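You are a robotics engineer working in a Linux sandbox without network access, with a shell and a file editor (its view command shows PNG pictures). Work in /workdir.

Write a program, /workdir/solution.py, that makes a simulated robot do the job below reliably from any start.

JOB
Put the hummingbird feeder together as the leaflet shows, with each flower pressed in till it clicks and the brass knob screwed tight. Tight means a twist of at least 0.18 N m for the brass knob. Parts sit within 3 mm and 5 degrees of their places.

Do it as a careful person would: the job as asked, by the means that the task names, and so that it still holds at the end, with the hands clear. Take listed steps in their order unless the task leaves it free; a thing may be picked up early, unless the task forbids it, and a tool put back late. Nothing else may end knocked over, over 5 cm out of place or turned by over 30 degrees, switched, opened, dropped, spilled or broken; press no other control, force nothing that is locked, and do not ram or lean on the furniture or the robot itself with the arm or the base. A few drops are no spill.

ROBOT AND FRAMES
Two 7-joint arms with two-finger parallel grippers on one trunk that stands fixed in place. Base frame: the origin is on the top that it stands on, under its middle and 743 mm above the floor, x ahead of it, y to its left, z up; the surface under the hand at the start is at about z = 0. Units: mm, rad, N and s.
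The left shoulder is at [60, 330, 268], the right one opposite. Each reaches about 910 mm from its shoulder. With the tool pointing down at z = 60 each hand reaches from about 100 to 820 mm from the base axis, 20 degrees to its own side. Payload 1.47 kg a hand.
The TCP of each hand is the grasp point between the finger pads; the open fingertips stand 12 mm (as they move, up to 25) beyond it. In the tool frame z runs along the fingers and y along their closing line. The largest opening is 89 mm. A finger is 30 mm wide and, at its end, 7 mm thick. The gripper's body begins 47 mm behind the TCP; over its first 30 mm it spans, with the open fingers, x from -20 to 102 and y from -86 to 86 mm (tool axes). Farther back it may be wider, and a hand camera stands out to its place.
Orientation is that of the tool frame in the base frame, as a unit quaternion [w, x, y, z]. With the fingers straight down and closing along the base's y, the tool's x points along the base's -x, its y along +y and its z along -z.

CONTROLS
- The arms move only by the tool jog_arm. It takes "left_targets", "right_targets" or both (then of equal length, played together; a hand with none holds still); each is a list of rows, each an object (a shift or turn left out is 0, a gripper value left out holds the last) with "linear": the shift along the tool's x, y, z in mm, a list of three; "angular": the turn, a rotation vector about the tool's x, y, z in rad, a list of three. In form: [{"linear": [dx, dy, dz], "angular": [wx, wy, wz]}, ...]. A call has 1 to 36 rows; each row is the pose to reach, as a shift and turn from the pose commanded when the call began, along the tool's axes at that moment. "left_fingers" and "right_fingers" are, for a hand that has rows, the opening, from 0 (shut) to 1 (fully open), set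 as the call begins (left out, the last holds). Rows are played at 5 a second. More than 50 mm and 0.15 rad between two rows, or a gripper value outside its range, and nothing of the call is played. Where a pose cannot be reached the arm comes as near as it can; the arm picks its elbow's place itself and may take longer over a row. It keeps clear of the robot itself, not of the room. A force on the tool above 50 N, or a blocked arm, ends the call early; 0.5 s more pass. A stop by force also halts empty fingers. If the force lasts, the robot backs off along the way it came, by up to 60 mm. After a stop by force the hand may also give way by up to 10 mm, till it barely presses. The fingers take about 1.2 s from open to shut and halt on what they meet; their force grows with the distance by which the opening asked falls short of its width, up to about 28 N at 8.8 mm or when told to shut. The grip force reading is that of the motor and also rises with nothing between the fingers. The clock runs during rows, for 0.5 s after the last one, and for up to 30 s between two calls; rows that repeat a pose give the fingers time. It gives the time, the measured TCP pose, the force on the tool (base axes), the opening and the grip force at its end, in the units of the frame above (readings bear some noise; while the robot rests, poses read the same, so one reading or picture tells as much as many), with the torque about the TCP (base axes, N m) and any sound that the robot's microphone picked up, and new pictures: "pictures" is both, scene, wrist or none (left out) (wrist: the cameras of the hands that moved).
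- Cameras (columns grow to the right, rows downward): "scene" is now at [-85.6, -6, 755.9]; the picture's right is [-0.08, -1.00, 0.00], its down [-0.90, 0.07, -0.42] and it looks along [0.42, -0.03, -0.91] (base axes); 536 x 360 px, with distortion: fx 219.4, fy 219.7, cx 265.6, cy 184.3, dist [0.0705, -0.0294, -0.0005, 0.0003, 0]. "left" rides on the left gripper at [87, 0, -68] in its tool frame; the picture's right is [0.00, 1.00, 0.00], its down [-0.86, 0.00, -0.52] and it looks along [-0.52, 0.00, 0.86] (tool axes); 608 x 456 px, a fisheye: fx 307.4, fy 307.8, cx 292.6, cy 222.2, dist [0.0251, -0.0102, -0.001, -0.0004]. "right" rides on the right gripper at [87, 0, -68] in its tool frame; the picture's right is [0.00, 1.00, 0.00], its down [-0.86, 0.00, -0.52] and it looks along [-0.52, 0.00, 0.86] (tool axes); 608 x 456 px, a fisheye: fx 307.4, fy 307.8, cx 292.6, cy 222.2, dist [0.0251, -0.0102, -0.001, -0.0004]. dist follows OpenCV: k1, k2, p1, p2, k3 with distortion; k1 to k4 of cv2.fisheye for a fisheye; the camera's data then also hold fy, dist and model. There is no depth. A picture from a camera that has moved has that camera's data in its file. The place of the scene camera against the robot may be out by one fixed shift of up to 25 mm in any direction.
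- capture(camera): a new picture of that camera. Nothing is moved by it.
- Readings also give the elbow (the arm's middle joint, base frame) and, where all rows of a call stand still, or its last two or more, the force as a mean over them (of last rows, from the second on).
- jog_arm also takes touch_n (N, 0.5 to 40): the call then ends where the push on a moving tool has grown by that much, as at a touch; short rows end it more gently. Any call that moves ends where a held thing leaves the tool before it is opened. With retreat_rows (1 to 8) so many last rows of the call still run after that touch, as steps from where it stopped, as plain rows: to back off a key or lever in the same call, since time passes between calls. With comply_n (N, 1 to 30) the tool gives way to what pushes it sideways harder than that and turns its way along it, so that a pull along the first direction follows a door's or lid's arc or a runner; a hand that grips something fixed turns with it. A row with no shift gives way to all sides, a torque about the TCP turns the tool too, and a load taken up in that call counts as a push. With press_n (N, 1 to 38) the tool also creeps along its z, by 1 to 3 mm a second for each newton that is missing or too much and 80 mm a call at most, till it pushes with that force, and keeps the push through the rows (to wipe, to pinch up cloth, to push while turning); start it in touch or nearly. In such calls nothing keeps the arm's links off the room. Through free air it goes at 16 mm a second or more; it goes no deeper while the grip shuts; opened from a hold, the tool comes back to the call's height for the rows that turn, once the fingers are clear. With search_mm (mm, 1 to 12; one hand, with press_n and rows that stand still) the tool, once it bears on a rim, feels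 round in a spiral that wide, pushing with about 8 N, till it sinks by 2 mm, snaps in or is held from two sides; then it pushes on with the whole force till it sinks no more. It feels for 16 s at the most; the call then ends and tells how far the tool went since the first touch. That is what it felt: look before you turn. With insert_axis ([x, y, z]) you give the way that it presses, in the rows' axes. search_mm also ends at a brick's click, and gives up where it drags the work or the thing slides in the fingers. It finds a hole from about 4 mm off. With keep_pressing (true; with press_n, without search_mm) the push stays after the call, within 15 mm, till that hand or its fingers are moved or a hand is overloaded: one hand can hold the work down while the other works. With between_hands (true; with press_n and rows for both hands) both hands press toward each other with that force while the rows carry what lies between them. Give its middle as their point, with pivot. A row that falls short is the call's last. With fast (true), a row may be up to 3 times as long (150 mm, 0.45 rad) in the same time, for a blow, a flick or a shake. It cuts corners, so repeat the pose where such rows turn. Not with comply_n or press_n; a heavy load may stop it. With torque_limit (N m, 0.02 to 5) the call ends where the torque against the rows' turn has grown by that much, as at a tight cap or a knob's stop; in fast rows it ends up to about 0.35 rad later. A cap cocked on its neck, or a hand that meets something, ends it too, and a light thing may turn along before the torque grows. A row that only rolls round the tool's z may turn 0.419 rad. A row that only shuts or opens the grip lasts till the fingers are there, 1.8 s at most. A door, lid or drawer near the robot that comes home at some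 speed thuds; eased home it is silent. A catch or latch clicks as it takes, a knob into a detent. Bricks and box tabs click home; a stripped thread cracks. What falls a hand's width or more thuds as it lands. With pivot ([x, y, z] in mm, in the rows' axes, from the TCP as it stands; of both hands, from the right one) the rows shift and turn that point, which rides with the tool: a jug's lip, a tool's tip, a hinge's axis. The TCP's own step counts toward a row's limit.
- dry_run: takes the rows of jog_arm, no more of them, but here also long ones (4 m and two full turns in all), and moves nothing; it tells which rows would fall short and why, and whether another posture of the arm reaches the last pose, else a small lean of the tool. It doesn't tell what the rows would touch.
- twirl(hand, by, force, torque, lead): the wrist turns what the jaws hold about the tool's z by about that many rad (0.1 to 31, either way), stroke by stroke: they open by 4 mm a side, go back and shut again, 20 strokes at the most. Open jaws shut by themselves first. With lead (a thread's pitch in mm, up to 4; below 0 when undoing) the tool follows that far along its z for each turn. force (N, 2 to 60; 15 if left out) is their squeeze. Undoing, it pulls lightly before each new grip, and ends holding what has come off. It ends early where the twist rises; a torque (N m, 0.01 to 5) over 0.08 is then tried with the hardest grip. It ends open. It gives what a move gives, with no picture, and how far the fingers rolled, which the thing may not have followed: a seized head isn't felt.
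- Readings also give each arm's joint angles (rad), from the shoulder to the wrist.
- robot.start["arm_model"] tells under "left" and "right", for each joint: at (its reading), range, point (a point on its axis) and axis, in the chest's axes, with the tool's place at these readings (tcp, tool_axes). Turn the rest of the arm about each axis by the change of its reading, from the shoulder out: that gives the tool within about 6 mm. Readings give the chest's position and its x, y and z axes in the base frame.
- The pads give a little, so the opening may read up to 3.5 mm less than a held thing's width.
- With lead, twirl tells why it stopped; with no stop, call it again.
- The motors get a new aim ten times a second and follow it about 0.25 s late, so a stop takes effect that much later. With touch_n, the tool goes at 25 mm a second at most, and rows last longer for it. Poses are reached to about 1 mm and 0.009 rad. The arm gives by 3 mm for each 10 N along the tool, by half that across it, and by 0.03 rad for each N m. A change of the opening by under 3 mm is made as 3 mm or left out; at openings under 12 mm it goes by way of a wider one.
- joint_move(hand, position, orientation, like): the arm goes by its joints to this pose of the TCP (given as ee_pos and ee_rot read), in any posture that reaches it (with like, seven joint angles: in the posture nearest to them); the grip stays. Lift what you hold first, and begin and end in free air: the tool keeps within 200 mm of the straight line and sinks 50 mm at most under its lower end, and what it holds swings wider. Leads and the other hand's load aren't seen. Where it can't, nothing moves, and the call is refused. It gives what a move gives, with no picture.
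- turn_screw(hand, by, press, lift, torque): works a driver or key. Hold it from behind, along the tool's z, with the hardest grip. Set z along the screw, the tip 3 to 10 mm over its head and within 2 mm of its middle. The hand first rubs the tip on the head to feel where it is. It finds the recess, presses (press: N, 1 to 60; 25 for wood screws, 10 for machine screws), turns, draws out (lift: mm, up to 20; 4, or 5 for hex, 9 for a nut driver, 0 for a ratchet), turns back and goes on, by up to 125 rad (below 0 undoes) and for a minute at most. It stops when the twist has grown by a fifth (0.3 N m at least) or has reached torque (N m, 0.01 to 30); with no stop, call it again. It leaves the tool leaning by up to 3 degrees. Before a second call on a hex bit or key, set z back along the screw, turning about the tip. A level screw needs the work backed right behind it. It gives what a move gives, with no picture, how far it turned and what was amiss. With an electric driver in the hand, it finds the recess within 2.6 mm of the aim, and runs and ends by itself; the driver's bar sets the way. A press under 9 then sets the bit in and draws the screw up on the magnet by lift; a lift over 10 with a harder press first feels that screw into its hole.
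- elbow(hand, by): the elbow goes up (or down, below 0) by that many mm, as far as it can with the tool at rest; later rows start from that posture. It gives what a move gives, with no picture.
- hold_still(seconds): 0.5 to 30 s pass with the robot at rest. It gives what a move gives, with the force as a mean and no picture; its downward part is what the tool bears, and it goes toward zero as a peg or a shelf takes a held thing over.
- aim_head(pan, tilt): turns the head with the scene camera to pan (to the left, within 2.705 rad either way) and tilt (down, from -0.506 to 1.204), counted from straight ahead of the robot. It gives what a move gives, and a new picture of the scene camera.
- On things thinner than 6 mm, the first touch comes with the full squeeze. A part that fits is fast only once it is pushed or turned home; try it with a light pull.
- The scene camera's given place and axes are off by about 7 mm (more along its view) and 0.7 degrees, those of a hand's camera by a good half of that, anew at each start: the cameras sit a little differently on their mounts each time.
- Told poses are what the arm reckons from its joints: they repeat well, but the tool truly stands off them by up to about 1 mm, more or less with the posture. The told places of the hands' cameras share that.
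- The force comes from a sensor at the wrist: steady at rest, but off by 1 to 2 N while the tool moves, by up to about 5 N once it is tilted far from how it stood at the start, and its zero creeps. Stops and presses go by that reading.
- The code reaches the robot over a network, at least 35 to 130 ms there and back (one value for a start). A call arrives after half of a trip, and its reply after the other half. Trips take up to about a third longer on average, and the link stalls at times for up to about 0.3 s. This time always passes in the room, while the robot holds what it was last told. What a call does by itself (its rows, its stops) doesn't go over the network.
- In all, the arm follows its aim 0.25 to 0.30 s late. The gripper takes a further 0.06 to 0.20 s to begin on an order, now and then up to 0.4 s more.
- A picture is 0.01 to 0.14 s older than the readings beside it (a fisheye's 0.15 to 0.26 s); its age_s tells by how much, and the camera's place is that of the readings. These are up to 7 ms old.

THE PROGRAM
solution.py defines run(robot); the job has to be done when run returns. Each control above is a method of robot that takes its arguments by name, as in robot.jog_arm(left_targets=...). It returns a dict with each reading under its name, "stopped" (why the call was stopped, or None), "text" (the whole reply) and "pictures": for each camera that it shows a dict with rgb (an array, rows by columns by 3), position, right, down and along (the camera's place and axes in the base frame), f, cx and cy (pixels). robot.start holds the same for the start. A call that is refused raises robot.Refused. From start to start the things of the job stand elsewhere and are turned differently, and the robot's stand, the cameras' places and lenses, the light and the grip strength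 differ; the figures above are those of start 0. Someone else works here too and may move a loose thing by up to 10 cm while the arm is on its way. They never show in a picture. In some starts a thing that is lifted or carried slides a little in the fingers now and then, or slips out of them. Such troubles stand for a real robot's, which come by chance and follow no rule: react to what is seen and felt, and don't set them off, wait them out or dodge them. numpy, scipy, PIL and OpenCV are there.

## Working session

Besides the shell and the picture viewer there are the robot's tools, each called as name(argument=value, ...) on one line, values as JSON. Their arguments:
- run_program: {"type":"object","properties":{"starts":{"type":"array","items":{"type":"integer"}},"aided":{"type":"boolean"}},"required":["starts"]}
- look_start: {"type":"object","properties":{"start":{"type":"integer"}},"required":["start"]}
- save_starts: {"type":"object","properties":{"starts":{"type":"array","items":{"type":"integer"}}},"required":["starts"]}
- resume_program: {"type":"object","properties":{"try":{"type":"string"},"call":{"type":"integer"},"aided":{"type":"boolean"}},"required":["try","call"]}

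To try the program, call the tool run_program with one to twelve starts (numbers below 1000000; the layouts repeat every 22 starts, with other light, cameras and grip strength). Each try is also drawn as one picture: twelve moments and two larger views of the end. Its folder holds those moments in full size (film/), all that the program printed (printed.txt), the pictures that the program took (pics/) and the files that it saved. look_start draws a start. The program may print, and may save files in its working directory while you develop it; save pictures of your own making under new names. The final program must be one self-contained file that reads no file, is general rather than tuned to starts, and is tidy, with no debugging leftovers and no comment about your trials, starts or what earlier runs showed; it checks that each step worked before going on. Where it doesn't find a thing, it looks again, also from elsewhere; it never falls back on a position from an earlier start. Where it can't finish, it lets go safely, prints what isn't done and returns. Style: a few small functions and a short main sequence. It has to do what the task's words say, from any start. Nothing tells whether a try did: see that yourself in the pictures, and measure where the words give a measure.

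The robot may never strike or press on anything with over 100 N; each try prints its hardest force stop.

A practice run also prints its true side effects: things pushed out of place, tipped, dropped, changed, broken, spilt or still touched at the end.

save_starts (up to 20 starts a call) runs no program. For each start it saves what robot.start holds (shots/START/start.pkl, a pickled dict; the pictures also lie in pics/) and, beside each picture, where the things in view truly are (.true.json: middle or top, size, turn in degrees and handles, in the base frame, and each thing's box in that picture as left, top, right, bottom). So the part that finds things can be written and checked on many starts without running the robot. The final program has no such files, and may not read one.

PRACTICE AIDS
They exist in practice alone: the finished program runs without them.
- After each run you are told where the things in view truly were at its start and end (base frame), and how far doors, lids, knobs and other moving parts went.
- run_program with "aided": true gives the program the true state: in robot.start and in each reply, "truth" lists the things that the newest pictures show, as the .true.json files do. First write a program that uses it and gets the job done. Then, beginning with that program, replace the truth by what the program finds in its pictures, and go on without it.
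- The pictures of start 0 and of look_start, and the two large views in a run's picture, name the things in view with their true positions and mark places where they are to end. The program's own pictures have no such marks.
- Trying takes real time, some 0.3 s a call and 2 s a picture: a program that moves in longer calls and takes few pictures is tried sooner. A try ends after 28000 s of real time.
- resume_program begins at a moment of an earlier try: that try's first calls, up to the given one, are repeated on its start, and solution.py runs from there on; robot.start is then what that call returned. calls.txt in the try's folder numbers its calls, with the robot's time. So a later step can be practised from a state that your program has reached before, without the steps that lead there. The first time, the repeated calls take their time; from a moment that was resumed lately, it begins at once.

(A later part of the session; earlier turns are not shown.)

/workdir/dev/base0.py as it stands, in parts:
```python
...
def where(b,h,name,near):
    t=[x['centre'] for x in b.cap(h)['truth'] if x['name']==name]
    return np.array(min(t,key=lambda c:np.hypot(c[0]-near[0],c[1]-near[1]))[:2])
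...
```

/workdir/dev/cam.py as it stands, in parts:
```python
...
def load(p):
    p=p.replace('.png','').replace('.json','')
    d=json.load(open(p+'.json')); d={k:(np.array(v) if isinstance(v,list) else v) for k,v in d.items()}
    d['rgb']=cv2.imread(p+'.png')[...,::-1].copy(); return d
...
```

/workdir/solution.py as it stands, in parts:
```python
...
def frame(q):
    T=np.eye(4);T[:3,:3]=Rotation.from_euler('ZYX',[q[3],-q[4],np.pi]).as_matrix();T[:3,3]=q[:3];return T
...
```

View /workdir/v/a.png

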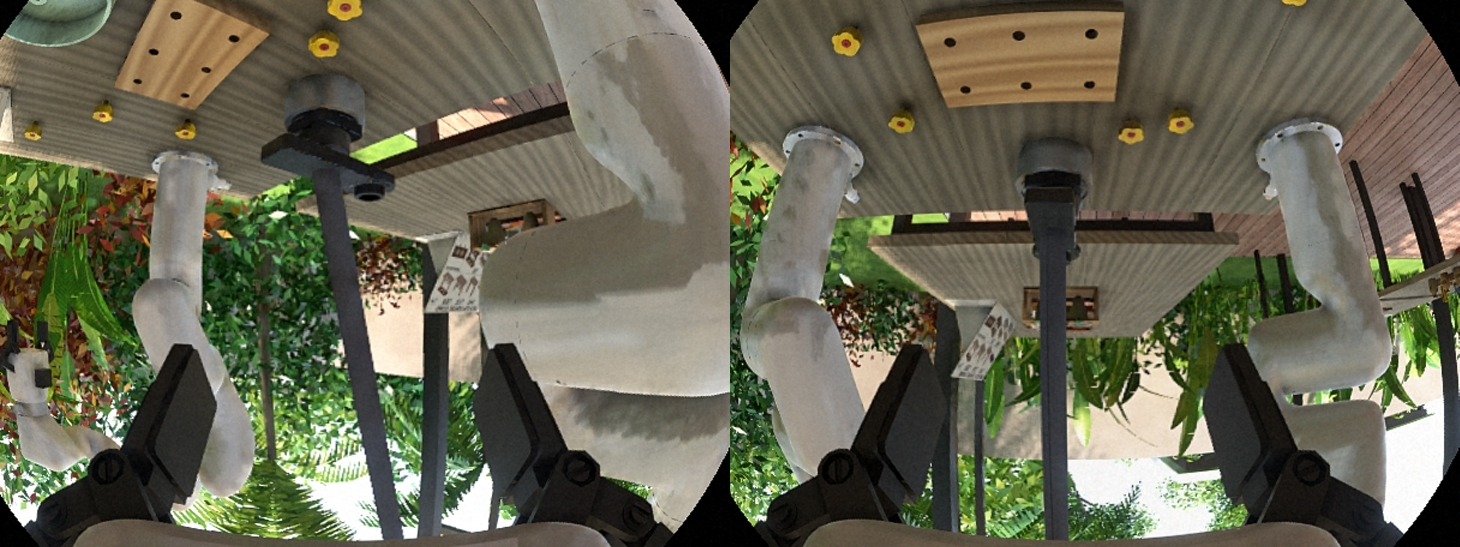

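```bash
cd /workdir; mkdir -p src
cat > src/a_shapes.py <<'E'
"""Puts the hummingbird feeder together: moat, basin, cover, six flowers, brass knob.

Units are mm, rad and N, in the base frame.
A tool pose is (x, y, z, yaw, lean): yaw points to the camera's side of the hand, and lean
swings the fingers toward that side. The fingers always close along a level line.
A thing's pose is (x, y, z, heading, tilt, spin): the point on its axis where it is gripped,
the way and the angle that its top is tipped, and its turn about its own axis.
"""
from dataclasses import dataclass
from functools import cached_property
from itertools import product

import cv2
import numpy as np
from scipy import ndimage
from scipy.spatial.transform import Rotation

PI = np.pi
UP = np.array([0.0, 0.0, 1.0])


class Trouble(Exception):
    """A step did not go as it should and has to be tried anew."""


# ---------------------------------------------------------------- geometry

def wrap(angle):
    return (angle + PI) % (2 * PI) - PI


def length(v):
    return np.linalg.norm(v, axis=-1)


def unit(v):
    return v / (length(v)[..., None] + 1e-9)


def level(angle):
    """Level unit vectors at these bearings."""
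    return np.stack([np.cos(angle), np.sin(angle), np.zeros_like(angle)], -1)


def turns(count, period=2 * PI):
    return np.arange(count) * period / count


def apart(a, b):
    """Distance on the table's plane."""
    return length(np.asarray(a)[..., :2] - np.asarray(b)[..., :2])


def raised(pose, by):
    pose = np.array(pose, float)
    pose[..., 2] += by
    return pose


def tool_axes(pose):
    yaw, lean = np.asarray(pose)[..., 3], np.asarray(pose)[..., 4, None]
    return np.stack([level(yaw) * np.cos(lean) + UP * np.sin(lean), level(yaw - PI / 2),
                     level(yaw) * np.sin(lean) - UP * np.cos(lean)], -1)


def backed(pose, by):
    """The tool pose drawn back along its fingers."""
    pose = np.array(pose, float)
    pose[..., :3] -= by * tool_axes(pose)[..., 2]
    return pose


def tool_at(point, offset, yaw, lean):
    """The tool pose that brings `offset` (tool axes) to `point`."""
    pose = np.array([0, 0, 0, yaw, lean], float)
    pose[:3] = point - tool_axes(pose) @ offset
    return pose


def thing_axes(pose):
    return Rotation.from_euler("ZYZ", pose[..., 3:]).as_matrix()


# ---------------------------------------------------------------- the things of the job

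ROD_TOP = 168
PORT_RADIUS = 50
COVER_PLATE = 128


def petals(radius, angle):
    return radius * (1 - (radius > 12) * 0.17 * (1 - abs(np.cos(2.5 * angle))))


def oblong(radius, angle):
    return radius / np.maximum(abs(np.cos(angle)), abs(np.sin(angle)) / 1.6)


@dataclass(eq=False)
class Kind:
    """A shape, given as a (radius, height) profile that is swept round the axis."""
    name: str
    colour: str
    profile: list
    bulk: list              # (radius, top) of upright cylinders that enclose it
    grip: float = 0         # height at which the fingers take it
    width: float = 0        # its width there
    ledge: float = 0        # height that the fingertips have to stay above
    seat: float = 0         # height of its underside in the finished feeder
    rests: tuple = (0,)     # tilts, in degrees, at which it can lie
    period: float = 0       # spin after which it looks the same again; 0 if it is round
    outline: object = None  # radius as a function of the angle, if it is not round
    rings: tuple = ()       # further circles (x, y, height, radius) that show as edges

    @cached_property
    def mesh(self):
        """Surface points by profile point and angle, counted from the grip point."""
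        radius, height = np.array(self.profile, float).T
        angle = turns(60)
        radius = self.outline(radius[:, None], angle) if self.outline else radius[:, None]
        return radius[..., None] * level(angle) + (height - self.grip)[:, None, None] * UP

    @cached_property
    def section(self):
        """The solid part of the profile, in cells of half a millimetre."""
        cells = np.zeros((400, 400), np.uint8)
        half = np.array(self.profile) * 2
        for side in (1, -1):
            cv2.fillPoly(cells, [np.int32(half * (side, 1) + (200, 10))], 1)
        return cv2.erode(cells, np.ones((5, 5))) > 0

    def contains(self, points):
        radius = length(points[..., :2])
        if self.outline:
            angle = np.arctan2(points[..., 1], points[..., 0])
            radius = radius ** 2 / (self.outline(radius, angle) + 1e-9)
        row = np.clip(2 * (points[..., 2] + self.grip) + 10.5, 0, 399).astype(int)
        return self.section[row, np.clip(2 * radius + 200.5, 0, 399).astype(int)]

    def rest_height(self, tilt):
        """Height of the grip point over what it lies on."""
        radius, height = np.array(self.profile, float).T
        return (radius * abs(np.sin(tilt)) - (height - self.grip) * np.cos(tilt)).max()


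FOOT = Kind("foot", "stone",
            [(0, 0), (75, 0), (75, 12), (70, 26), (56, 38), (32, 45), (10, 46), (10, 58), (4, 58),
             (4, ROD_TOP), (0, ROD_TOP)], [(77, 48), (11, 58), (5, ROD_TOP)])
HOLDER = Kind("flower holder", "wood", [(0, 0), (55, 0), (55, 18), (0, 18)], [(60, 18)],
              period=PI, outline=oblong)
MOAT = Kind("ant moat", "copper",
            [(4.3, 0), (28, 0), (28, 20), (24.3, 20), (24.3, 3), (10.6, 3), (10.6, 34), (4.3, 34),
             (4.3, 1)], [(29, 21), (11, 34)], grip=30, width=20.5, ledge=20, seat=58)
BASIN = Kind("basin", "green",
             [(4.3, 0), (71, 0), (71, 34), (67.5, 34), (67.5, 4), (10.4, 4), (10.4, 33), (4.3, 33),
              (4.3, 1)], [(72, 34)], grip=25, width=20.2, ledge=4, seat=92)
COVER = Kind("cover", "red",
             [(4.3, 0), (76, 0), (76, 8), (15, 8), (15, 34), (4.3, 34), (4.3, 1)],
             [(94, 8), (15, 34)], grip=23, width=29.6, ledge=8, seat=120, period=PI / 3,
             rings=((0, 0, 5, 94), (0, 0, 5, 89.5),
                    *((*PORT_RADIUS * level(a)[:2], 8, 5.2) for a in turns(6))))
FLOWER = Kind("flower", "yellow",
              [(0, 0), (3.2, 0), (4.7, 2.5), (4.7, 7), (8.5, 7), (9, 9.5), (15, 18), (15, 25),
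               (4.5, 23), (0, 23)], [(15, 25)], grip=21, width=28.7, ledge=8, seat=121,
              rests=(0, 58, 180), period=2 * PI / 5, outline=petals, rings=((0, 0, 23.7, 4.5),))
KNOB = Kind("brass knob", "yellow",
            [(0, 0), (15, 0), (15, 14), (8, 14), (8, 18), (6.5, 21.5), (3, 24.5), (0, 25)],
            [(15, 25)], grip=9, width=29.2, seat=154)


@dataclass(eq=False)
class Thing:
    kind: Kind
    pose: np.ndarray

    @property
    def upright(self):
        return abs(self.pose[4]) < 0.2

    @property
    def floor(self):
        """Height of its lowest point."""
        return self.pose[2] - self.kind.rest_height(self.pose[4])

    def distance(self, points):
        if self.kind is HOLDER:
            local = (points - self.pose[:3]) @ thing_axes(self.pose)
            return box_distance(local, (55, 88, 18))
        bulk = self.kind.bulk
        if not self.upright:
            surface = self.kind.mesh @ thing_axes(self.pose).T
            bulk = [(length(surface[..., :2]).max(), np.ptp(surface[..., 2]))]
        return np.min([post_distance(points, self.pose, radius, self.floor, self.floor + top)
                       for radius, top in bulk], 0)


def outside(excess):
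    return length(np.maximum(excess, 0)) + np.minimum(excess.max(-1), 0)


def box_distance(points, half):
    return outside(abs(points) - half)


def post_distance(points, centre, radius, bottom, top):
    height = np.maximum(points[..., 2] - top, bottom - points[..., 2])
    return outside(np.stack([apart(points, centre) - radius, height], -1))


@dataclass
class Leaflet:
    """A tent of card; `foot` is the middle of its printed side's lower edge."""
    foot: np.ndarray
    facing: float

    @property
    def axes(self):
        """Toward the reader, to the reader's right, up."""
        return np.stack([level(self.facing), level(self.facing + PI / 2), UP], -1)

    @property
    def corners(self):
        local = [(x, y, z) for x, z in ((0, 0), (-135, 265), (-195, 0)) for y in (-213, 213)]
        return self.foot + np.array(local) @ self.axes.T

    def distance(self, points):
        x, y, z = np.moveaxis((points - self.foot) @ self.axes, -1, 0)
        section = np.max([0.891 * x + 0.454 * z, -0.975 * (x + 195) + 0.22 * z, z - 267], 0)
        return outside(np.stack([section, abs(y) - 212], -1)) - 4


E
cat > src/c_arm.py <<'E'
# ---------------------------------------------------------------- the robot's shape and reach

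SIDE = {"left": 1, "right": -1}
OTHER = {"left": "right", "right": "left"}
SHOULDER = {hand: np.array([60.0, 330 * side, 268]) for hand, side in SIDE.items()}
WRIST_REACH = (112, 628)


def to_polar(hand, pose):
    """A tool pose as (radius, bearing, z, yaw from the bearing, lean) about the shoulder."""
    x, y = pose[:2] - SHOULDER[hand][:2]
    bearing = np.arctan2(y, x)
    return np.array([np.hypot(x, y), bearing, pose[2], wrap(pose[3] - bearing), pose[4]])


def from_polar(hand, polar):
    pose = np.array(polar, float)
    pose[..., 3] += pose[..., 1]
    pose[..., :2] = (SHOULDER[hand] + pose[..., :1] * level(pose[..., 1]))[..., :2]
    return pose


def hand_spheres(opening):
    """Balls (x, y, z, radius) in tool axes that fill the fingers, the hand and its camera."""
    y, tip = opening / 2, fingertip(opening)
    half = [(x, y + r, tip - back, r) for x in (-11.5, -4, 4, 11.5)
            for back, r in ((3.5, 3.5), (13, 4), (23, 4.5), (34, 5))]
    half += [(0, y + 8, tip - 28, 8), (0, y + 12, tip - 48, 14), (0, y + 27, -62, 16),
             (0, 28, -70, 24), (0, 20, -115, 38)]
    middle = [(0, 0, -70, 24), (90, 0, -72, 24), (60, 0, -105, 14), (-42, 0, -105, 22),
              (0, 0, -165, 45), (0, 0, -215, 45), (0, 0, -255, 48)]
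    return np.vstack([half, np.array(half) * (1, -1, 1, 1), middle])


def load_spheres(kind, offset, lean):
    """Balls in tool axes that fill a held thing, which stands upright at that lean."""
    radius = kind.bulk[0][0]
    centres = np.vstack([(radius - 13) * level(turns(16)), 0 * UP]) + (13 - kind.grip) * UP
    centres = centres @ tool_axes([0, 0, 0, 0, lean]) + offset
    return np.column_stack([centres, np.full(len(centres), 15)])


def arm_line(hand, poses):
    """How far each pose is within reach, and points along the forearm."""
    shoulder, along = SHOULDER[hand], tool_axes(poses)[..., 2]
    flange = poses[:, :3] - 247 * along
    inward = (shoulder - flange) * (1, 1, 0)
    wrist = flange + 76 * unit(inward - along * (inward * along).sum(-1, keepdims=True))
    span, way = length(wrist - shoulder)[:, None], unit(wrist - shoulder)
    ahead = np.clip((span ** 2 + 298 ** 2 - 351 ** 2) / (2 * span), -298, 298)
    across = unit(np.cross(np.cross(inward, UP), way))
    elbow = shoulder + ahead * way - np.sqrt(298 ** 2 - ahead ** 2) * across
    spare = np.minimum(span - WRIST_REACH[0], WRIST_REACH[1] - span)[:, 0]
    return spare, np.linspace(wrist, elbow, 6, axis=1)


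def trunk_distance(hand, points):
    """Distance from the mast, the hand's own shoulder and the other arm's."""
    other = SHOULDER[OTHER[hand]]
    return np.min([box_distance(points - (0, 0, 90), (72, 28, 20)),
                   post_distance(points, (0, 0), 48, 0, 80),
                   post_distance(points, (-10, 0), 38, 0, 800),
                   post_distance(points, SHOULDER[hand], 62, 0, 330),
                   post_distance(points, other, 70, 0, 330),
                   post_distance(points, other, 125, 200, 620)], 0)


def room(hand, poses, spheres, obstacles):
    """The least gap to anything at each pose; below zero if it touches or is out of reach."""
    poses = np.atleast_2d(poses)
    points = poses[:, None, :3] + spheres[:, :3] @ tool_axes(poses).transpose(0, 2, 1)
    spare, forearm = arm_line(hand, poses)
    gaps = [np.where(spare < 0, spare - 20, 8 + spare / 2), forearm[:, 0, 2] - 55,
            (trunk_distance(hand, points) - spheres[:, 3]).min(1)]
    for obstacle in obstacles:
        gaps.append((obstacle.distance(forearm) - 60).min(1))
        if obstacle.distance(poses[:, :3]).min() < 280:
            gaps.append((obstacle.distance(points) - spheres[:, 3]).min(1))
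    return np.min(gaps, 0)


def steps_between(poses, step, turn):
    """How many rows a stretch takes, given evenly spaced poses along it."""
    change = np.diff(poses, axis=0) * (len(poses) - 1)
    return int(np.ceil(max(length(change[:, :3]).max() / step, length(change[:, 3:]).max() / turn)))


def line(start, goal, step=40):
    goal = np.array(goal, float)
    goal[3] = start[3] + wrap(goal[3] - start[3])
    return np.linspace(start, goal, max(steps_between([start, goal], step, 0.13), 1) + 1)[1:]


def route(hand, start, goal, spheres, obstacles):
    """Rows that swing round the shoulder between two polar poses, clear of the obstacles."""
    options = []
    for height, ring in product((0, 170, 250, 310, 360), ((0, 900), (210, 560), (300, 380))):
        vias = [np.array([np.clip(p[0], *ring), p[1], max(p[2], height), *p[3:]])
                for p in (start, goal)]
        rows = [from_polar(hand, start)]
        for a, b in zip([start, *vias], [*vias, goal]):
            count = steps_between(from_polar(hand, np.linspace(a, b, 9)), 46, 0.14)
            rows.extend(from_polar(hand, np.linspace(a, b, count + 1)[1:]))
        rows = np.array([*rows, rows[-1]])
        fine = np.linspace(rows[:-1], rows[1:], 2, endpoint=False, axis=1).reshape(-1, 5)
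        gaps = room(hand, fine, spheres, obstacles)
        wanted = np.min([gaps[end] + 0.15 * length(fine[:, :3] - fine[end, :3]) - 1
                         for end in (0, -1)], 0)
        lack = max((np.minimum(wanted, 25) - gaps).max(), 0)
        options.append((len(rows) + 2 * lack + 20 * max(-gaps.min(), 0), rows[1:]))
        if lack == 0:
            break
    return min(options, key=lambda option: option[0])[1]


E
cat > src/b0_hand.py <<'E'
OPEN = 88.8
def fingertip(opening):
    """How far the fingertips stand beyond the TCP."""
    return np.interp(opening, (0, 18, 31, 44, 58, 71, OPEN), (24.4, 25.3, 25, 23.8, 21.6, 18.5, 12.3))

E
cat > dev/truth.py <<'E'
NAMES={'feeder foot':FOOT,'ant moat':MOAT,'nectar basin':BASIN,'feeder cover':COVER,'feeder flower':FLOWER,'brass knob':KNOB,'flower holder':HOLDER}
def from_truth(ts):
    things=[];leaf=None
    for t in ts:
        if t['name']=='leaflet':
            f=np.radians(t['yaw']-90); leaf=Leaflet(np.array([*t['centre'][:2],0])+96.5*level(f),f)
        elif t['name'] in NAMES:
            k=NAMES[t['name']];tl=np.radians(t['tilt'])
            things.append(Thing(k,np.array([*t['centre'][:2],k.rest_height(tl),0,tl,np.radians(t['yaw'])])))
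    return things,leaf
E
cat > dev/gather.py <<'E'
import time,pickle
SURVEY=[(330,.75,305,0,.5),(380,0,305,0,.5),(560,-.45,310,0,.6),(310,-.7,305,0,.5),(230,-1.0,305,0,.3)]
class Bot:
    def __init__(s,r): s.r=r;s.last=r.start;s.log=[];s.obs=[]
    def R(s,h): return Rotation.from_quat(s.last[h+'_ee_rot'],scalar_first=True)
    def q(s,h):
        e=s.R(h).as_euler('ZYX');return np.array([*s.last[h+'_ee_pos'],e[0],-e[1]])
    def rows(s,h,P):
        I=s.R(h).inv();return [dict(linear=I.apply(p[:3]-s.q(h)[:3]).tolist(),angular=(I*Rotation.from_matrix(tool_axes(p))).as_rotvec().tolist()) for p in P]
    def go(s,h,q,w=88.8):
        a=to_polar(h,s.q(h));j7=SIDE[h]*s.last[h+'_joint angles'][6]; a[3]=j7+wrap(a[3]-j7)
        P=route(h,a,to_polar(h,q),hand_spheres(w),s.obs)
        for i in range(0,len(P),36):
            s.last=s.r.jog_arm(**{h+'_targets':s.rows(h,P[i:i+36]),h+'_fingers':w/88.8})
            if s.last['stopped'] or 'reach' in s.last['text']: print(q.round(1),[l for l in s.last['text'].split('\n') if 'reach' in l or 'stop' in l])
    def cap(s,h,tag):
        c=s.r.capture(camera=h);s.log.append(dict(tag=tag,hand=h,pic=c['pictures'][h],truth=c.get('truth'),q=s.q(h),w=s.last[h+'_width']));return c
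def run(robot):
    t0=time.time();b=Bot(robot);ts={}
    for h in SIDE:
        if b.q(h)[2]<295:b.go(h,raised(b.q(h),305-b.q(h)[2]))
    for h,i in [('right',0)]+[('left',i) for i in (2,3,4,1,0)]+[('right',i) for i in (1,2,3,4)]:
        b.go(h,from_polar(h,np.array(SURVEY[i])*(1,SIDE[h],1,SIDE[h],1)))
        for t in b.cap(h,'survey')['truth']: ts[str(np.round(np.array(t['centre'])/5))]=t
    things,leaf=from_truth(ts.values()); b.obs=things+[leaf]; print('survey',b.last['clock'],time.time()-t0)
    fl=sorted([t for t in things if t.kind is FLOWER],key=lambda t:(t.upright,-t.pose[0]))[:3]
    todo=sorted(fl+[t for t in things if t.kind not in(FLOWER,HOLDER)],key=lambda t:t.pose[1]);last='right'
    for t in todo:
        h='left' if t.pose[1]>0 else 'right'
        if h!=last:b.go(last,from_polar(last,np.array(SURVEY[0])*(1,SIDE[last],1,1,1)));last=h
        p=t.pose[:3]+(150*UP if t.kind is FOOT else 0);hd=to_polar(h,t.pose)[1];w=t.kind.width+12 if t.kind is not FOOT else 40
        C=np.array([backed(tool_at(p,(0,0,18),hd+a,l),70) for l in (0,.3,-.35,.55,.8) for a in np.linspace(-2.4,2.4,13)])
        g=room(h,C,hand_spheres(w),b.obs)
        for want in ((0,1.6) if not t.upright or t.kind is KNOB else (0,)):
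            q=C[np.argmin(np.maximum(20-g,0)+10*abs(C[:,4])+abs(C[:,3]-hd-want))]
            b.go(h,q,w);b.cap(h,(t.kind.name,t.pose))
    pickle.dump(dict(log=b.log,truth=list(ts.values())),open('log.pkl','wb')); print('time',time.time()-t0)
E
cat src/a_shapes.py src/b0_hand.py src/c_arm.py dev/truth.py dev/gather.py > solution.py
python3 - <<'E'
from solution import *
import json
ts=json.load(open('shots/21/pics/000_scene.true.json'))['things'];things,leaf=from_truth(ts);print(leaf,leaf.corners.round())
for p in ([130,0,156,0,0],[350,0,200,0,0],[700,0,36,0,0],[400,0,30,0,1.05]):
    s,f=arm_line('right',from_polar('right',[p]));print(s.round(),f[0,[0,-1]].round().tolist())
t=time.time()
r=route('left',np.array([700,-.45,100,0,.5]),np.array([330,.75,305,0,.5]),hand_spheres(40),things+[leaf]);print(time.time()-t,len(r),room('left',r,hand_spheres(40),things+[leaf]).round(),r[:,2].round())
print(tool_axes([0,0,0,PI,0]).round(2),Rotation.from_matrix(tool_axes([0,0,0,.4,.3])).as_euler('ZYX'))
E
```

```text
Leaflet(foot=array([649.68415722, 179.51469742,   0.        ]), facing=np.float64(-1.5533430342749532)) [[437. 176.   0.]
 [863. 183.   0.]
 [434. 311. 265.]
 [860. 318. 265.]
 [433. 371.   0.]
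 [859. 378.   0.]]
[33.] [[114.0, -330.0, 403.0], [-230.0, -330.0, 335.0]]
[215.] [[334.0, -330.0, 447.0], [2.0, -330.0, 560.0]]
[4.] [[684.0, -330.0, 283.0], [342.0, -330.0, 363.0]]
[122.] [[208.0, -330.0, 87.0], [316.0, -330.0, 421.0]]
0.11256670951843262 29 [ 63.  60.  55.  48.  40.  31.  39.  47.  55.  63.  71.  62.  62.  62.
  62.  77.  96. 116. 127. 135. 133. 127. 121. 116. 111. 106.  94.  83.
  83.] [143. 187. 230. 273. 317. 360. 360. 360. 360. 360. 360. 360. 360. 360.
 360. 360. 360. 360. 360. 360. 360. 360. 360. 360. 360. 360. 332. 305.
 305.]
[[-1.  0. -0.]
 [ 0.  1.  0.]
 [ 0.  0. -1.]] [ 0.4        -0.3         3.14159265]
```

```bash
cd /workdir && ls && ls src dev runs && cat src/a_shapes.py
```

```text
dev
pics
runs
shots
solution.py
src
start0
v
dev:
base0.py
base1.py
calib.py
cam.py
gather.py
meas.py
sheet.py
truth.py

runs:
003_start10
004_start10
005_start10
006_start10
007_start4

src:
a_shapes.py
b0_hand.py
c_arm.py
"""Puts the hummingbird feeder together: moat, basin, cover, six flowers, brass knob.

Units are mm, rad and N, in the base frame.
A tool pose is (x, y, z, yaw, lean): yaw points to the camera's side of the hand, and lean
swings the fingers toward that side. The fingers always close along a level line.
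A thing's pose is (x, y, z, heading, tilt, spin): the point on its axis where it is gripped,
the way and the angle that its top is tipped, and its turn about its own axis.
"""
from dataclasses import dataclass
from functools import cached_property
from itertools import product

import cv2
import numpy as np
from scipy import ndimage
from scipy.spatial.transform import Rotation

PI = np.pi
UP = np.array([0.0, 0.0, 1.0])


class Trouble(Exception):
    """A step did not go as it should and has to be tried anew."""


# ---------------------------------------------------------------- geometry

def wrap(angle):
    return (angle + PI) % (2 * PI) - PI


def length(v):
    return np.linalg.norm(v, axis=-1)


def unit(v):
    return v / (length(v)[..., None] + 1e-9)


def level(angle):
    """Level unit vectors at these bearings."""
    return np.stack([np.cos(angle), np.sin(angle), np.zeros_like(angle)], -1)


def turns(count, period=2 * PI):
    return np.arange(count) * period / count


def apart(a, b):
    """Distance on the table's plane."""
    return length(np.asarray(a)[..., :2] - np.asarray(b)[..., :2])


def raised(pose, by):
    pose = np.array(pose, float)
    pose[..., 2] += by
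    return pose


def tool_axes(pose):
    yaw, lean = np.asarray(pose)[..., 3], np.asarray(pose)[..., 4, None]
    return np.stack([level(yaw) * np.cos(lean) + UP * np.sin(lean), level(yaw - PI / 2),
                     level(yaw) * np.sin(lean) - UP * np.cos(lean)], -1)


def backed(pose, by):
    """The tool pose drawn back along its fingers."""
    pose = np.array(pose, float)
    pose[..., :3] -= by * tool_axes(pose)[..., 2]
    return pose


def tool_at(point, offset, yaw, lean):
    """The tool pose that brings `offset` (tool axes) to `point`."""
    pose = np.array([0, 0, 0, yaw, lean], float)
    pose[:3] = point - tool_axes(pose) @ offset
    return pose


def thing_axes(pose):
    return Rotation.from_euler("ZYZ", pose[..., 3:]).as_matrix()


# ---------------------------------------------------------------- the things of the job

ROD_TOP = 168
PORT_RADIUS = 50
COVER_PLATE = 128


def petals(radius, angle):
    return radius * (1 - (radius > 12) * 0.17 * (1 - abs(np.cos(2.5 * angle))))


def oblong(radius, angle):
    return radius / np.maximum(abs(np.cos(angle)), abs(np.sin(angle)) / 1.6)


@dataclass(eq=False)
class Kind:
    """A shape, given as a (radius, height) profile that is swept round the axis."""
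    name: str
    colour: str
    profile: list
    bulk: list              # (radius, top) of upright cylinders that enclose it
    grip: float = 0         # height at which the fingers take it
    width: float = 0        # its width there
    ledge: float = 0        # height that the fingertips have to stay above
    seat: float = 0         # height of its underside in the finished feeder
    rests: tuple = (0,)     # tilts, in degrees, at which it can lie
    period: float = 0       # spin after which it looks the same again; 0 if it is round
    outline: object = None  # radius as a function of the angle, if it is not round
    rings: tuple = ()       # further circles (x, y, height, radius) that show as edges

    @cached_property
    def mesh(self):
        """Surface points by profile point and angle, counted from the grip point."""
        radius, height = np.array(self.profile, float).T
        angle = turns(60)
        radius = self.outline(radius[:, None], angle) if self.outline else radius[:, None]
        return radius[..., None] * level(angle) + (height - self.grip)[:, None, None] * UP

    @cached_property
    def section(self):
        """The solid part of the profile, in cells of half a millimetre."""
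        cells = np.zeros((400, 400), np.uint8)
        half = np.array(self.profile) * 2
        for side in (1, -1):
            cv2.fillPoly(cells, [np.int32(half * (side, 1) + (200, 10))], 1)
        return cv2.erode(cells, np.ones((5, 5))) > 0

    def contains(self, points):
        radius = length(points[..., :2])
        if self.outline:
            angle = np.arctan2(points[..., 1], points[..., 0])
            radius = radius ** 2 / (self.outline(radius, angle) + 1e-9)
        row = np.clip(2 * (points[..., 2] + self.grip) + 10.5, 0, 399).astype(int)
        return self.section[row, np.clip(2 * radius + 200.5, 0, 399).astype(int)]

    def rest_height(self, tilt):
        """Height of the grip point over what it lies on."""
        radius, height = np.array(self.profile, float).T
        return (radius * abs(np.sin(tilt)) - (height - self.grip) * np.cos(tilt)).max()


FOOT = Kind("foot", "stone",
            [(0, 0), (75, 0), (75, 12), (70, 26), (56, 38), (32, 45), (10, 46), (10, 58), (4, 58),
             (4, ROD_TOP), (0, ROD_TOP)], [(77, 48), (11, 58), (5, ROD_TOP)])
HOLDER = Kind("flower holder", "wood", [(0, 0), (55, 0), (55, 18), (0, 18)], [(60, 18)],
              period=PI, outline=oblong)
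MOAT = Kind("ant moat", "copper",
            [(4.3, 0), (28, 0), (28, 20), (24.3, 20), (24.3, 3), (10.6, 3), (10.6, 34), (4.3, 34),
             (4.3, 1)], [(29, 21), (11, 34)], grip=30, width=20.5, ledge=20, seat=58)
BASIN = Kind("basin", "green",
             [(4.3, 0), (71, 0), (71, 34), (67.5, 34), (67.5, 4), (10.4, 4), (10.4, 33), (4.3, 33),
              (4.3, 1)], [(72, 34)], grip=25, width=20.2, ledge=4, seat=92)
COVER = Kind("cover", "red",
             [(4.3, 0), (76, 0), (76, 8), (15, 8), (15, 34), (4.3, 34), (4.3, 1)],
             [(94, 8), (15, 34)], grip=23, width=29.6, ledge=8, seat=120, period=PI / 3,
             rings=((0, 0, 5, 94), (0, 0, 5, 89.5),
                    *((*PORT_RADIUS * level(a)[:2], 8, 5.2) for a in turns(6))))
FLOWER = Kind("flower", "yellow",
              [(0, 0), (3.2, 0), (4.7, 2.5), (4.7, 7), (8.5, 7), (9, 9.5), (15, 18), (15, 25),
               (4.5, 23), (0, 23)], [(15, 25)], grip=21, width=28.7, ledge=8, seat=121,
              rests=(0, 58, 180), period=2 * PI / 5, outline=petals, rings=((0, 0, 23.7, 4.5),))
KNOB = Kind("brass knob", "yellow",
            [(0, 0), (15, 0), (15, 14), (8, 14), (8, 18), (6.5, 21.5), (3, 24.5), (0, 25)],
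            [(15, 25)], grip=9, width=29.2, seat=154)


@dataclass(eq=False)
class Thing:
    kind: Kind
    pose: np.ndarray

    @property
    def upright(self):
        return abs(self.pose[4]) < 0.2

    @property
    def floor(self):
        """Height of its lowest point."""
        return self.pose[2] - self.kind.rest_height(self.pose[4])

    def distance(self, points):
        if self.kind is HOLDER:
            local = (points - self.pose[:3]) @ thing_axes(self.pose)
            return box_distance(local, (55, 88, 18))
        bulk = self.kind.bulk
        if not self.upright:
            surface = self.kind.mesh @ thing_axes(self.pose).T
            bulk = [(length(surface[..., :2]).max(), np.ptp(surface[..., 2]))]
        return np.min([post_distance(points, self.pose, radius, self.floor, self.floor + top)
                       for radius, top in bulk], 0)


def outside(excess):
    return length(np.maximum(excess, 0)) + np.minimum(excess.max(-1), 0)


def box_distance(points, half):
    return outside(abs(points) - half)


def post_distance(points, centre, radius, bottom, top):
    height = np.maximum(points[..., 2] - top, bottom - points[..., 2])
    return outside(np.stack([apart(points, centre) - radius, height], -1))


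@dataclass
class Leaflet:
    """A tent of card; `foot` is the middle of its printed side's lower edge."""
    foot: np.ndarray
    facing: float

    @property
    def axes(self):
        """Toward the reader, to the reader's right, up."""
        return np.stack([level(self.facing), level(self.facing + PI / 2), UP], -1)

    @property
    def corners(self):
        local = [(x, y, z) for x, z in ((0, 0), (-135, 265), (-195, 0)) for y in (-213, 213)]
        return self.foot + np.array(local) @ self.axes.T

    def distance(self, points):
        x, y, z = np.moveaxis((points - self.foot) @ self.axes, -1, 0)
        section = np.max([0.891 * x + 0.454 * z, -0.975 * (x + 195) + 0.22 * z, z - 267], 0)
        return outside(np.stack([section, abs(y) - 212], -1)) - 4
```

```bash
cd /workdir && cat src/b0_hand.py src/c_arm.py dev/truth.py dev/gather.py
```

```text
OPEN = 88.8
def fingertip(opening):
    """How far the fingertips stand beyond the TCP."""
    return np.interp(opening, (0, 18, 31, 44, 58, 71, OPEN), (24.4, 25.3, 25, 23.8, 21.6, 18.5, 12.3))

# ---------------------------------------------------------------- the robot's shape and reach

SIDE = {"left": 1, "right": -1}
OTHER = {"left": "right", "right": "left"}
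SHOULDER = {hand: np.array([60.0, 330 * side, 268]) for hand, side in SIDE.items()}
WRIST_REACH = (112, 628)


def to_polar(hand, pose):
    """A tool pose as (radius, bearing, z, yaw from the bearing, lean) about the shoulder."""
    x, y = pose[:2] - SHOULDER[hand][:2]
    bearing = np.arctan2(y, x)
    return np.array([np.hypot(x, y), bearing, pose[2], wrap(pose[3] - bearing), pose[4]])


def from_polar(hand, polar):
    pose = np.array(polar, float)
    pose[..., 3] += pose[..., 1]
    pose[..., :2] = (SHOULDER[hand] + pose[..., :1] * level(pose[..., 1]))[..., :2]
    return pose


def hand_spheres(opening):
    """Balls (x, y, z, radius) in tool axes that fill the fingers, the hand and its camera."""
    y, tip = opening / 2, fingertip(opening)
    half = [(x, y + r, tip - back, r) for x in (-11.5, -4, 4, 11.5)
            for back, r in ((3.5, 3.5), (13, 4), (23, 4.5), (34, 5))]
    half += [(0, y + 8, tip - 28, 8), (0, y + 12, tip - 48, 14), (0, y + 27, -62, 16),
             (0, 28, -70, 24), (0, 20, -115, 38)]
    middle = [(0, 0, -70, 24), (90, 0, -72, 24), (60, 0, -105, 14), (-42, 0, -105, 22),
              (0, 0, -165, 45), (0, 0, -215, 45), (0, 0, -255, 48)]
    return np.vstack([half, np.array(half) * (1, -1, 1, 1), middle])


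def load_spheres(kind, offset, lean):
    """Balls in tool axes that fill a held thing, which stands upright at that lean."""
    radius = kind.bulk[0][0]
    centres = np.vstack([(radius - 13) * level(turns(16)), 0 * UP]) + (13 - kind.grip) * UP
    centres = centres @ tool_axes([0, 0, 0, 0, lean]) + offset
    return np.column_stack([centres, np.full(len(centres), 15)])


def arm_line(hand, poses):
    """How far each pose is within reach, and points along the forearm."""
    shoulder, along = SHOULDER[hand], tool_axes(poses)[..., 2]
    flange = poses[:, :3] - 247 * along
    inward = (shoulder - flange) * (1, 1, 0)
    wrist = flange + 76 * unit(inward - along * (inward * along).sum(-1, keepdims=True))
    span, way = length(wrist - shoulder)[:, None], unit(wrist - shoulder)
    ahead = np.clip((span ** 2 + 298 ** 2 - 351 ** 2) / (2 * span), -298, 298)
    across = unit(np.cross(np.cross(inward, UP), way))
    elbow = shoulder + ahead * way - np.sqrt(298 ** 2 - ahead ** 2) * across
    spare = np.minimum(span - WRIST_REACH[0], WRIST_REACH[1] - span)[:, 0]
    return spare, np.linspace(wrist, elbow, 6, axis=1)


def trunk_distance(hand, points):
    """Distance from the mast, the hand's own shoulder and the other arm's."""
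    other = SHOULDER[OTHER[hand]]
    return np.min([box_distance(points - (0, 0, 90), (72, 28, 20)),
                   post_distance(points, (0, 0), 48, 0, 80),
                   post_distance(points, (-10, 0), 38, 0, 800),
                   post_distance(points, SHOULDER[hand], 62, 0, 330),
                   post_distance(points, other, 70, 0, 330),
                   post_distance(points, other, 125, 200, 620)], 0)


def room(hand, poses, spheres, obstacles):
    """The least gap to anything at each pose; below zero if it touches or is out of reach."""
    poses = np.atleast_2d(poses)
    points = poses[:, None, :3] + spheres[:, :3] @ tool_axes(poses).transpose(0, 2, 1)
    spare, forearm = arm_line(hand, poses)
    gaps = [np.where(spare < 0, spare - 20, 8 + spare / 2), forearm[:, 0, 2] - 55,
            (trunk_distance(hand, points) - spheres[:, 3]).min(1)]
    for obstacle in obstacles:
        gaps.append((obstacle.distance(forearm) - 60).min(1))
        if obstacle.distance(poses[:, :3]).min() < 280:
            gaps.append((obstacle.distance(points) - spheres[:, 3]).min(1))
    return np.min(gaps, 0)


def steps_between(poses, step, turn):
    """How many rows a stretch takes, given evenly spaced poses along it."""
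    change = np.diff(poses, axis=0) * (len(poses) - 1)
    return int(np.ceil(max(length(change[:, :3]).max() / step, length(change[:, 3:]).max() / turn)))


def line(start, goal, step=40):
    goal = np.array(goal, float)
    goal[3] = start[3] + wrap(goal[3] - start[3])
    return np.linspace(start, goal, max(steps_between([start, goal], step, 0.13), 1) + 1)[1:]


def route(hand, start, goal, spheres, obstacles):
    """Rows that swing round the shoulder between two polar poses, clear of the obstacles."""
    options = []
    for height, ring in product((0, 170, 250, 310, 360), ((0, 900), (210, 560), (300, 380))):
        vias = [np.array([np.clip(p[0], *ring), p[1], max(p[2], height), *p[3:]])
                for p in (start, goal)]
        rows = [from_polar(hand, start)]
        for a, b in zip([start, *vias], [*vias, goal]):
            count = steps_between(from_polar(hand, np.linspace(a, b, 9)), 46, 0.14)
            rows.extend(from_polar(hand, np.linspace(a, b, count + 1)[1:]))
        rows = np.array([*rows, rows[-1]])
        fine = np.linspace(rows[:-1], rows[1:], 2, endpoint=False, axis=1).reshape(-1, 5)
        gaps = room(hand, fine, spheres, obstacles)
        wanted = np.min([gaps[end] + 0.15 * length(fine[:, :3] - fine[end, :3]) - 1
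                         for end in (0, -1)], 0)
        lack = max((np.minimum(wanted, 25) - gaps).max(), 0)
        options.append((len(rows) + 2 * lack + 20 * max(-gaps.min(), 0), rows[1:]))
        if lack == 0:
            break
    return min(options, key=lambda option: option[0])[1]


NAMES={'feeder foot':FOOT,'ant moat':MOAT,'nectar basin':BASIN,'feeder cover':COVER,'feeder flower':FLOWER,'brass knob':KNOB,'flower holder':HOLDER}
def from_truth(ts):
    things=[];leaf=None
    for t in ts:
        if t['name']=='leaflet':
            f=np.radians(t['yaw']-90); leaf=Leaflet(np.array([*t['centre'][:2],0])+96.5*level(f),f)
        elif t['name'] in NAMES:
            k=NAMES[t['name']];tl=np.radians(t['tilt'])
            things.append(Thing(k,np.array([*t['centre'][:2],k.rest_height(tl),0,tl,np.radians(t['yaw'])])))
    return things,leaf
import time,pickle
SURVEY=[(330,.75,305,0,.5),(380,0,305,0,.5),(560,-.45,310,0,.6),(310,-.7,305,0,.5),(230,-1.0,305,0,.3)]
class Bot:
    def __init__(s,r): s.r=r;s.last=r.start;s.log=[];s.obs=[]
    def R(s,h): return Rotation.from_quat(s.last[h+'_ee_rot'],scalar_first=True)
    def q(s,h):
        e=s.R(h).as_euler('ZYX');return np.array([*s.last[h+'_ee_pos'],e[0],-e[1]])
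    def rows(s,h,P):
        I=s.R(h).inv();return [dict(linear=I.apply(p[:3]-s.q(h)[:3]).tolist(),angular=(I*Rotation.from_matrix(tool_axes(p))).as_rotvec().tolist()) for p in P]
    def go(s,h,q,w=88.8):
        a=to_polar(h,s.q(h));j7=SIDE[h]*s.last[h+'_joint angles'][6]; a[3]=j7+wrap(a[3]-j7)
        P=route(h,a,to_polar(h,q),hand_spheres(w),s.obs)
        for i in range(0,len(P),36):
            s.last=s.r.jog_arm(**{h+'_targets':s.rows(h,P[i:i+36]),h+'_fingers':w/88.8})
            if s.last['stopped'] or 'reach' in s.last['text']: print(q.round(1),[l for l in s.last['text'].split('\n') if 'reach' in l or 'stop' in l])
    def cap(s,h,tag):
        c=s.r.capture(camera=h);s.log.append(dict(tag=tag,hand=h,pic=c['pictures'][h],truth=c.get('truth'),q=s.q(h),w=s.last[h+'_width']));return c
def run(robot):
    t0=time.time();b=Bot(robot);ts={}
    for h in SIDE:
        if b.q(h)[2]<295:b.go(h,raised(b.q(h),305-b.q(h)[2]))
    for h,i in [('right',0)]+[('left',i) for i in (2,3,4,1,0)]+[('right',i) for i in (1,2,3,4)]:
        b.go(h,from_polar(h,np.array(SURVEY[i])*(1,SIDE[h],1,SIDE[h],1)))
        for t in b.cap(h,'survey')['truth']: ts[str(np.round(np.array(t['centre'])/5))]=t
    things,leaf=from_truth(ts.values()); b.obs=things+[leaf]; print('survey',b.last['clock'],time.time()-t0)
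    fl=sorted([t for t in things if t.kind is FLOWER],key=lambda t:(t.upright,-t.pose[0]))[:3]
    todo=sorted(fl+[t for t in things if t.kind not in(FLOWER,HOLDER)],key=lambda t:t.pose[1]);last='right'
    for t in todo:
        h='left' if t.pose[1]>0 else 'right'
        if h!=last:b.go(last,from_polar(last,np.array(SURVEY[0])*(1,SIDE[last],1,1,1)));last=h
        p=t.pose[:3]+(150*UP if t.kind is FOOT else 0);hd=to_polar(h,t.pose)[1];w=t.kind.width+12 if t.kind is not FOOT else 40
        C=np.array([backed(tool_at(p,(0,0,18),hd+a,l),70) for l in (0,.3,-.35,.55,.8) for a in np.linspace(-2.4,2.4,13)])
        g=room(h,C,hand_spheres(w),b.obs)
        for want in ((0,1.6) if not t.upright or t.kind is KNOB else (0,)):
            q=C[np.argmin(np.maximum(20-g,0)+10*abs(C[:,4])+abs(C[:,3]-hd-want))]
            b.go(h,q,w);b.cap(h,(t.kind.name,t.pose))
    pickle.dump(dict(log=b.log,truth=list(ts.values())),open('log.pkl','wb')); print('time',time.time()-t0)
```

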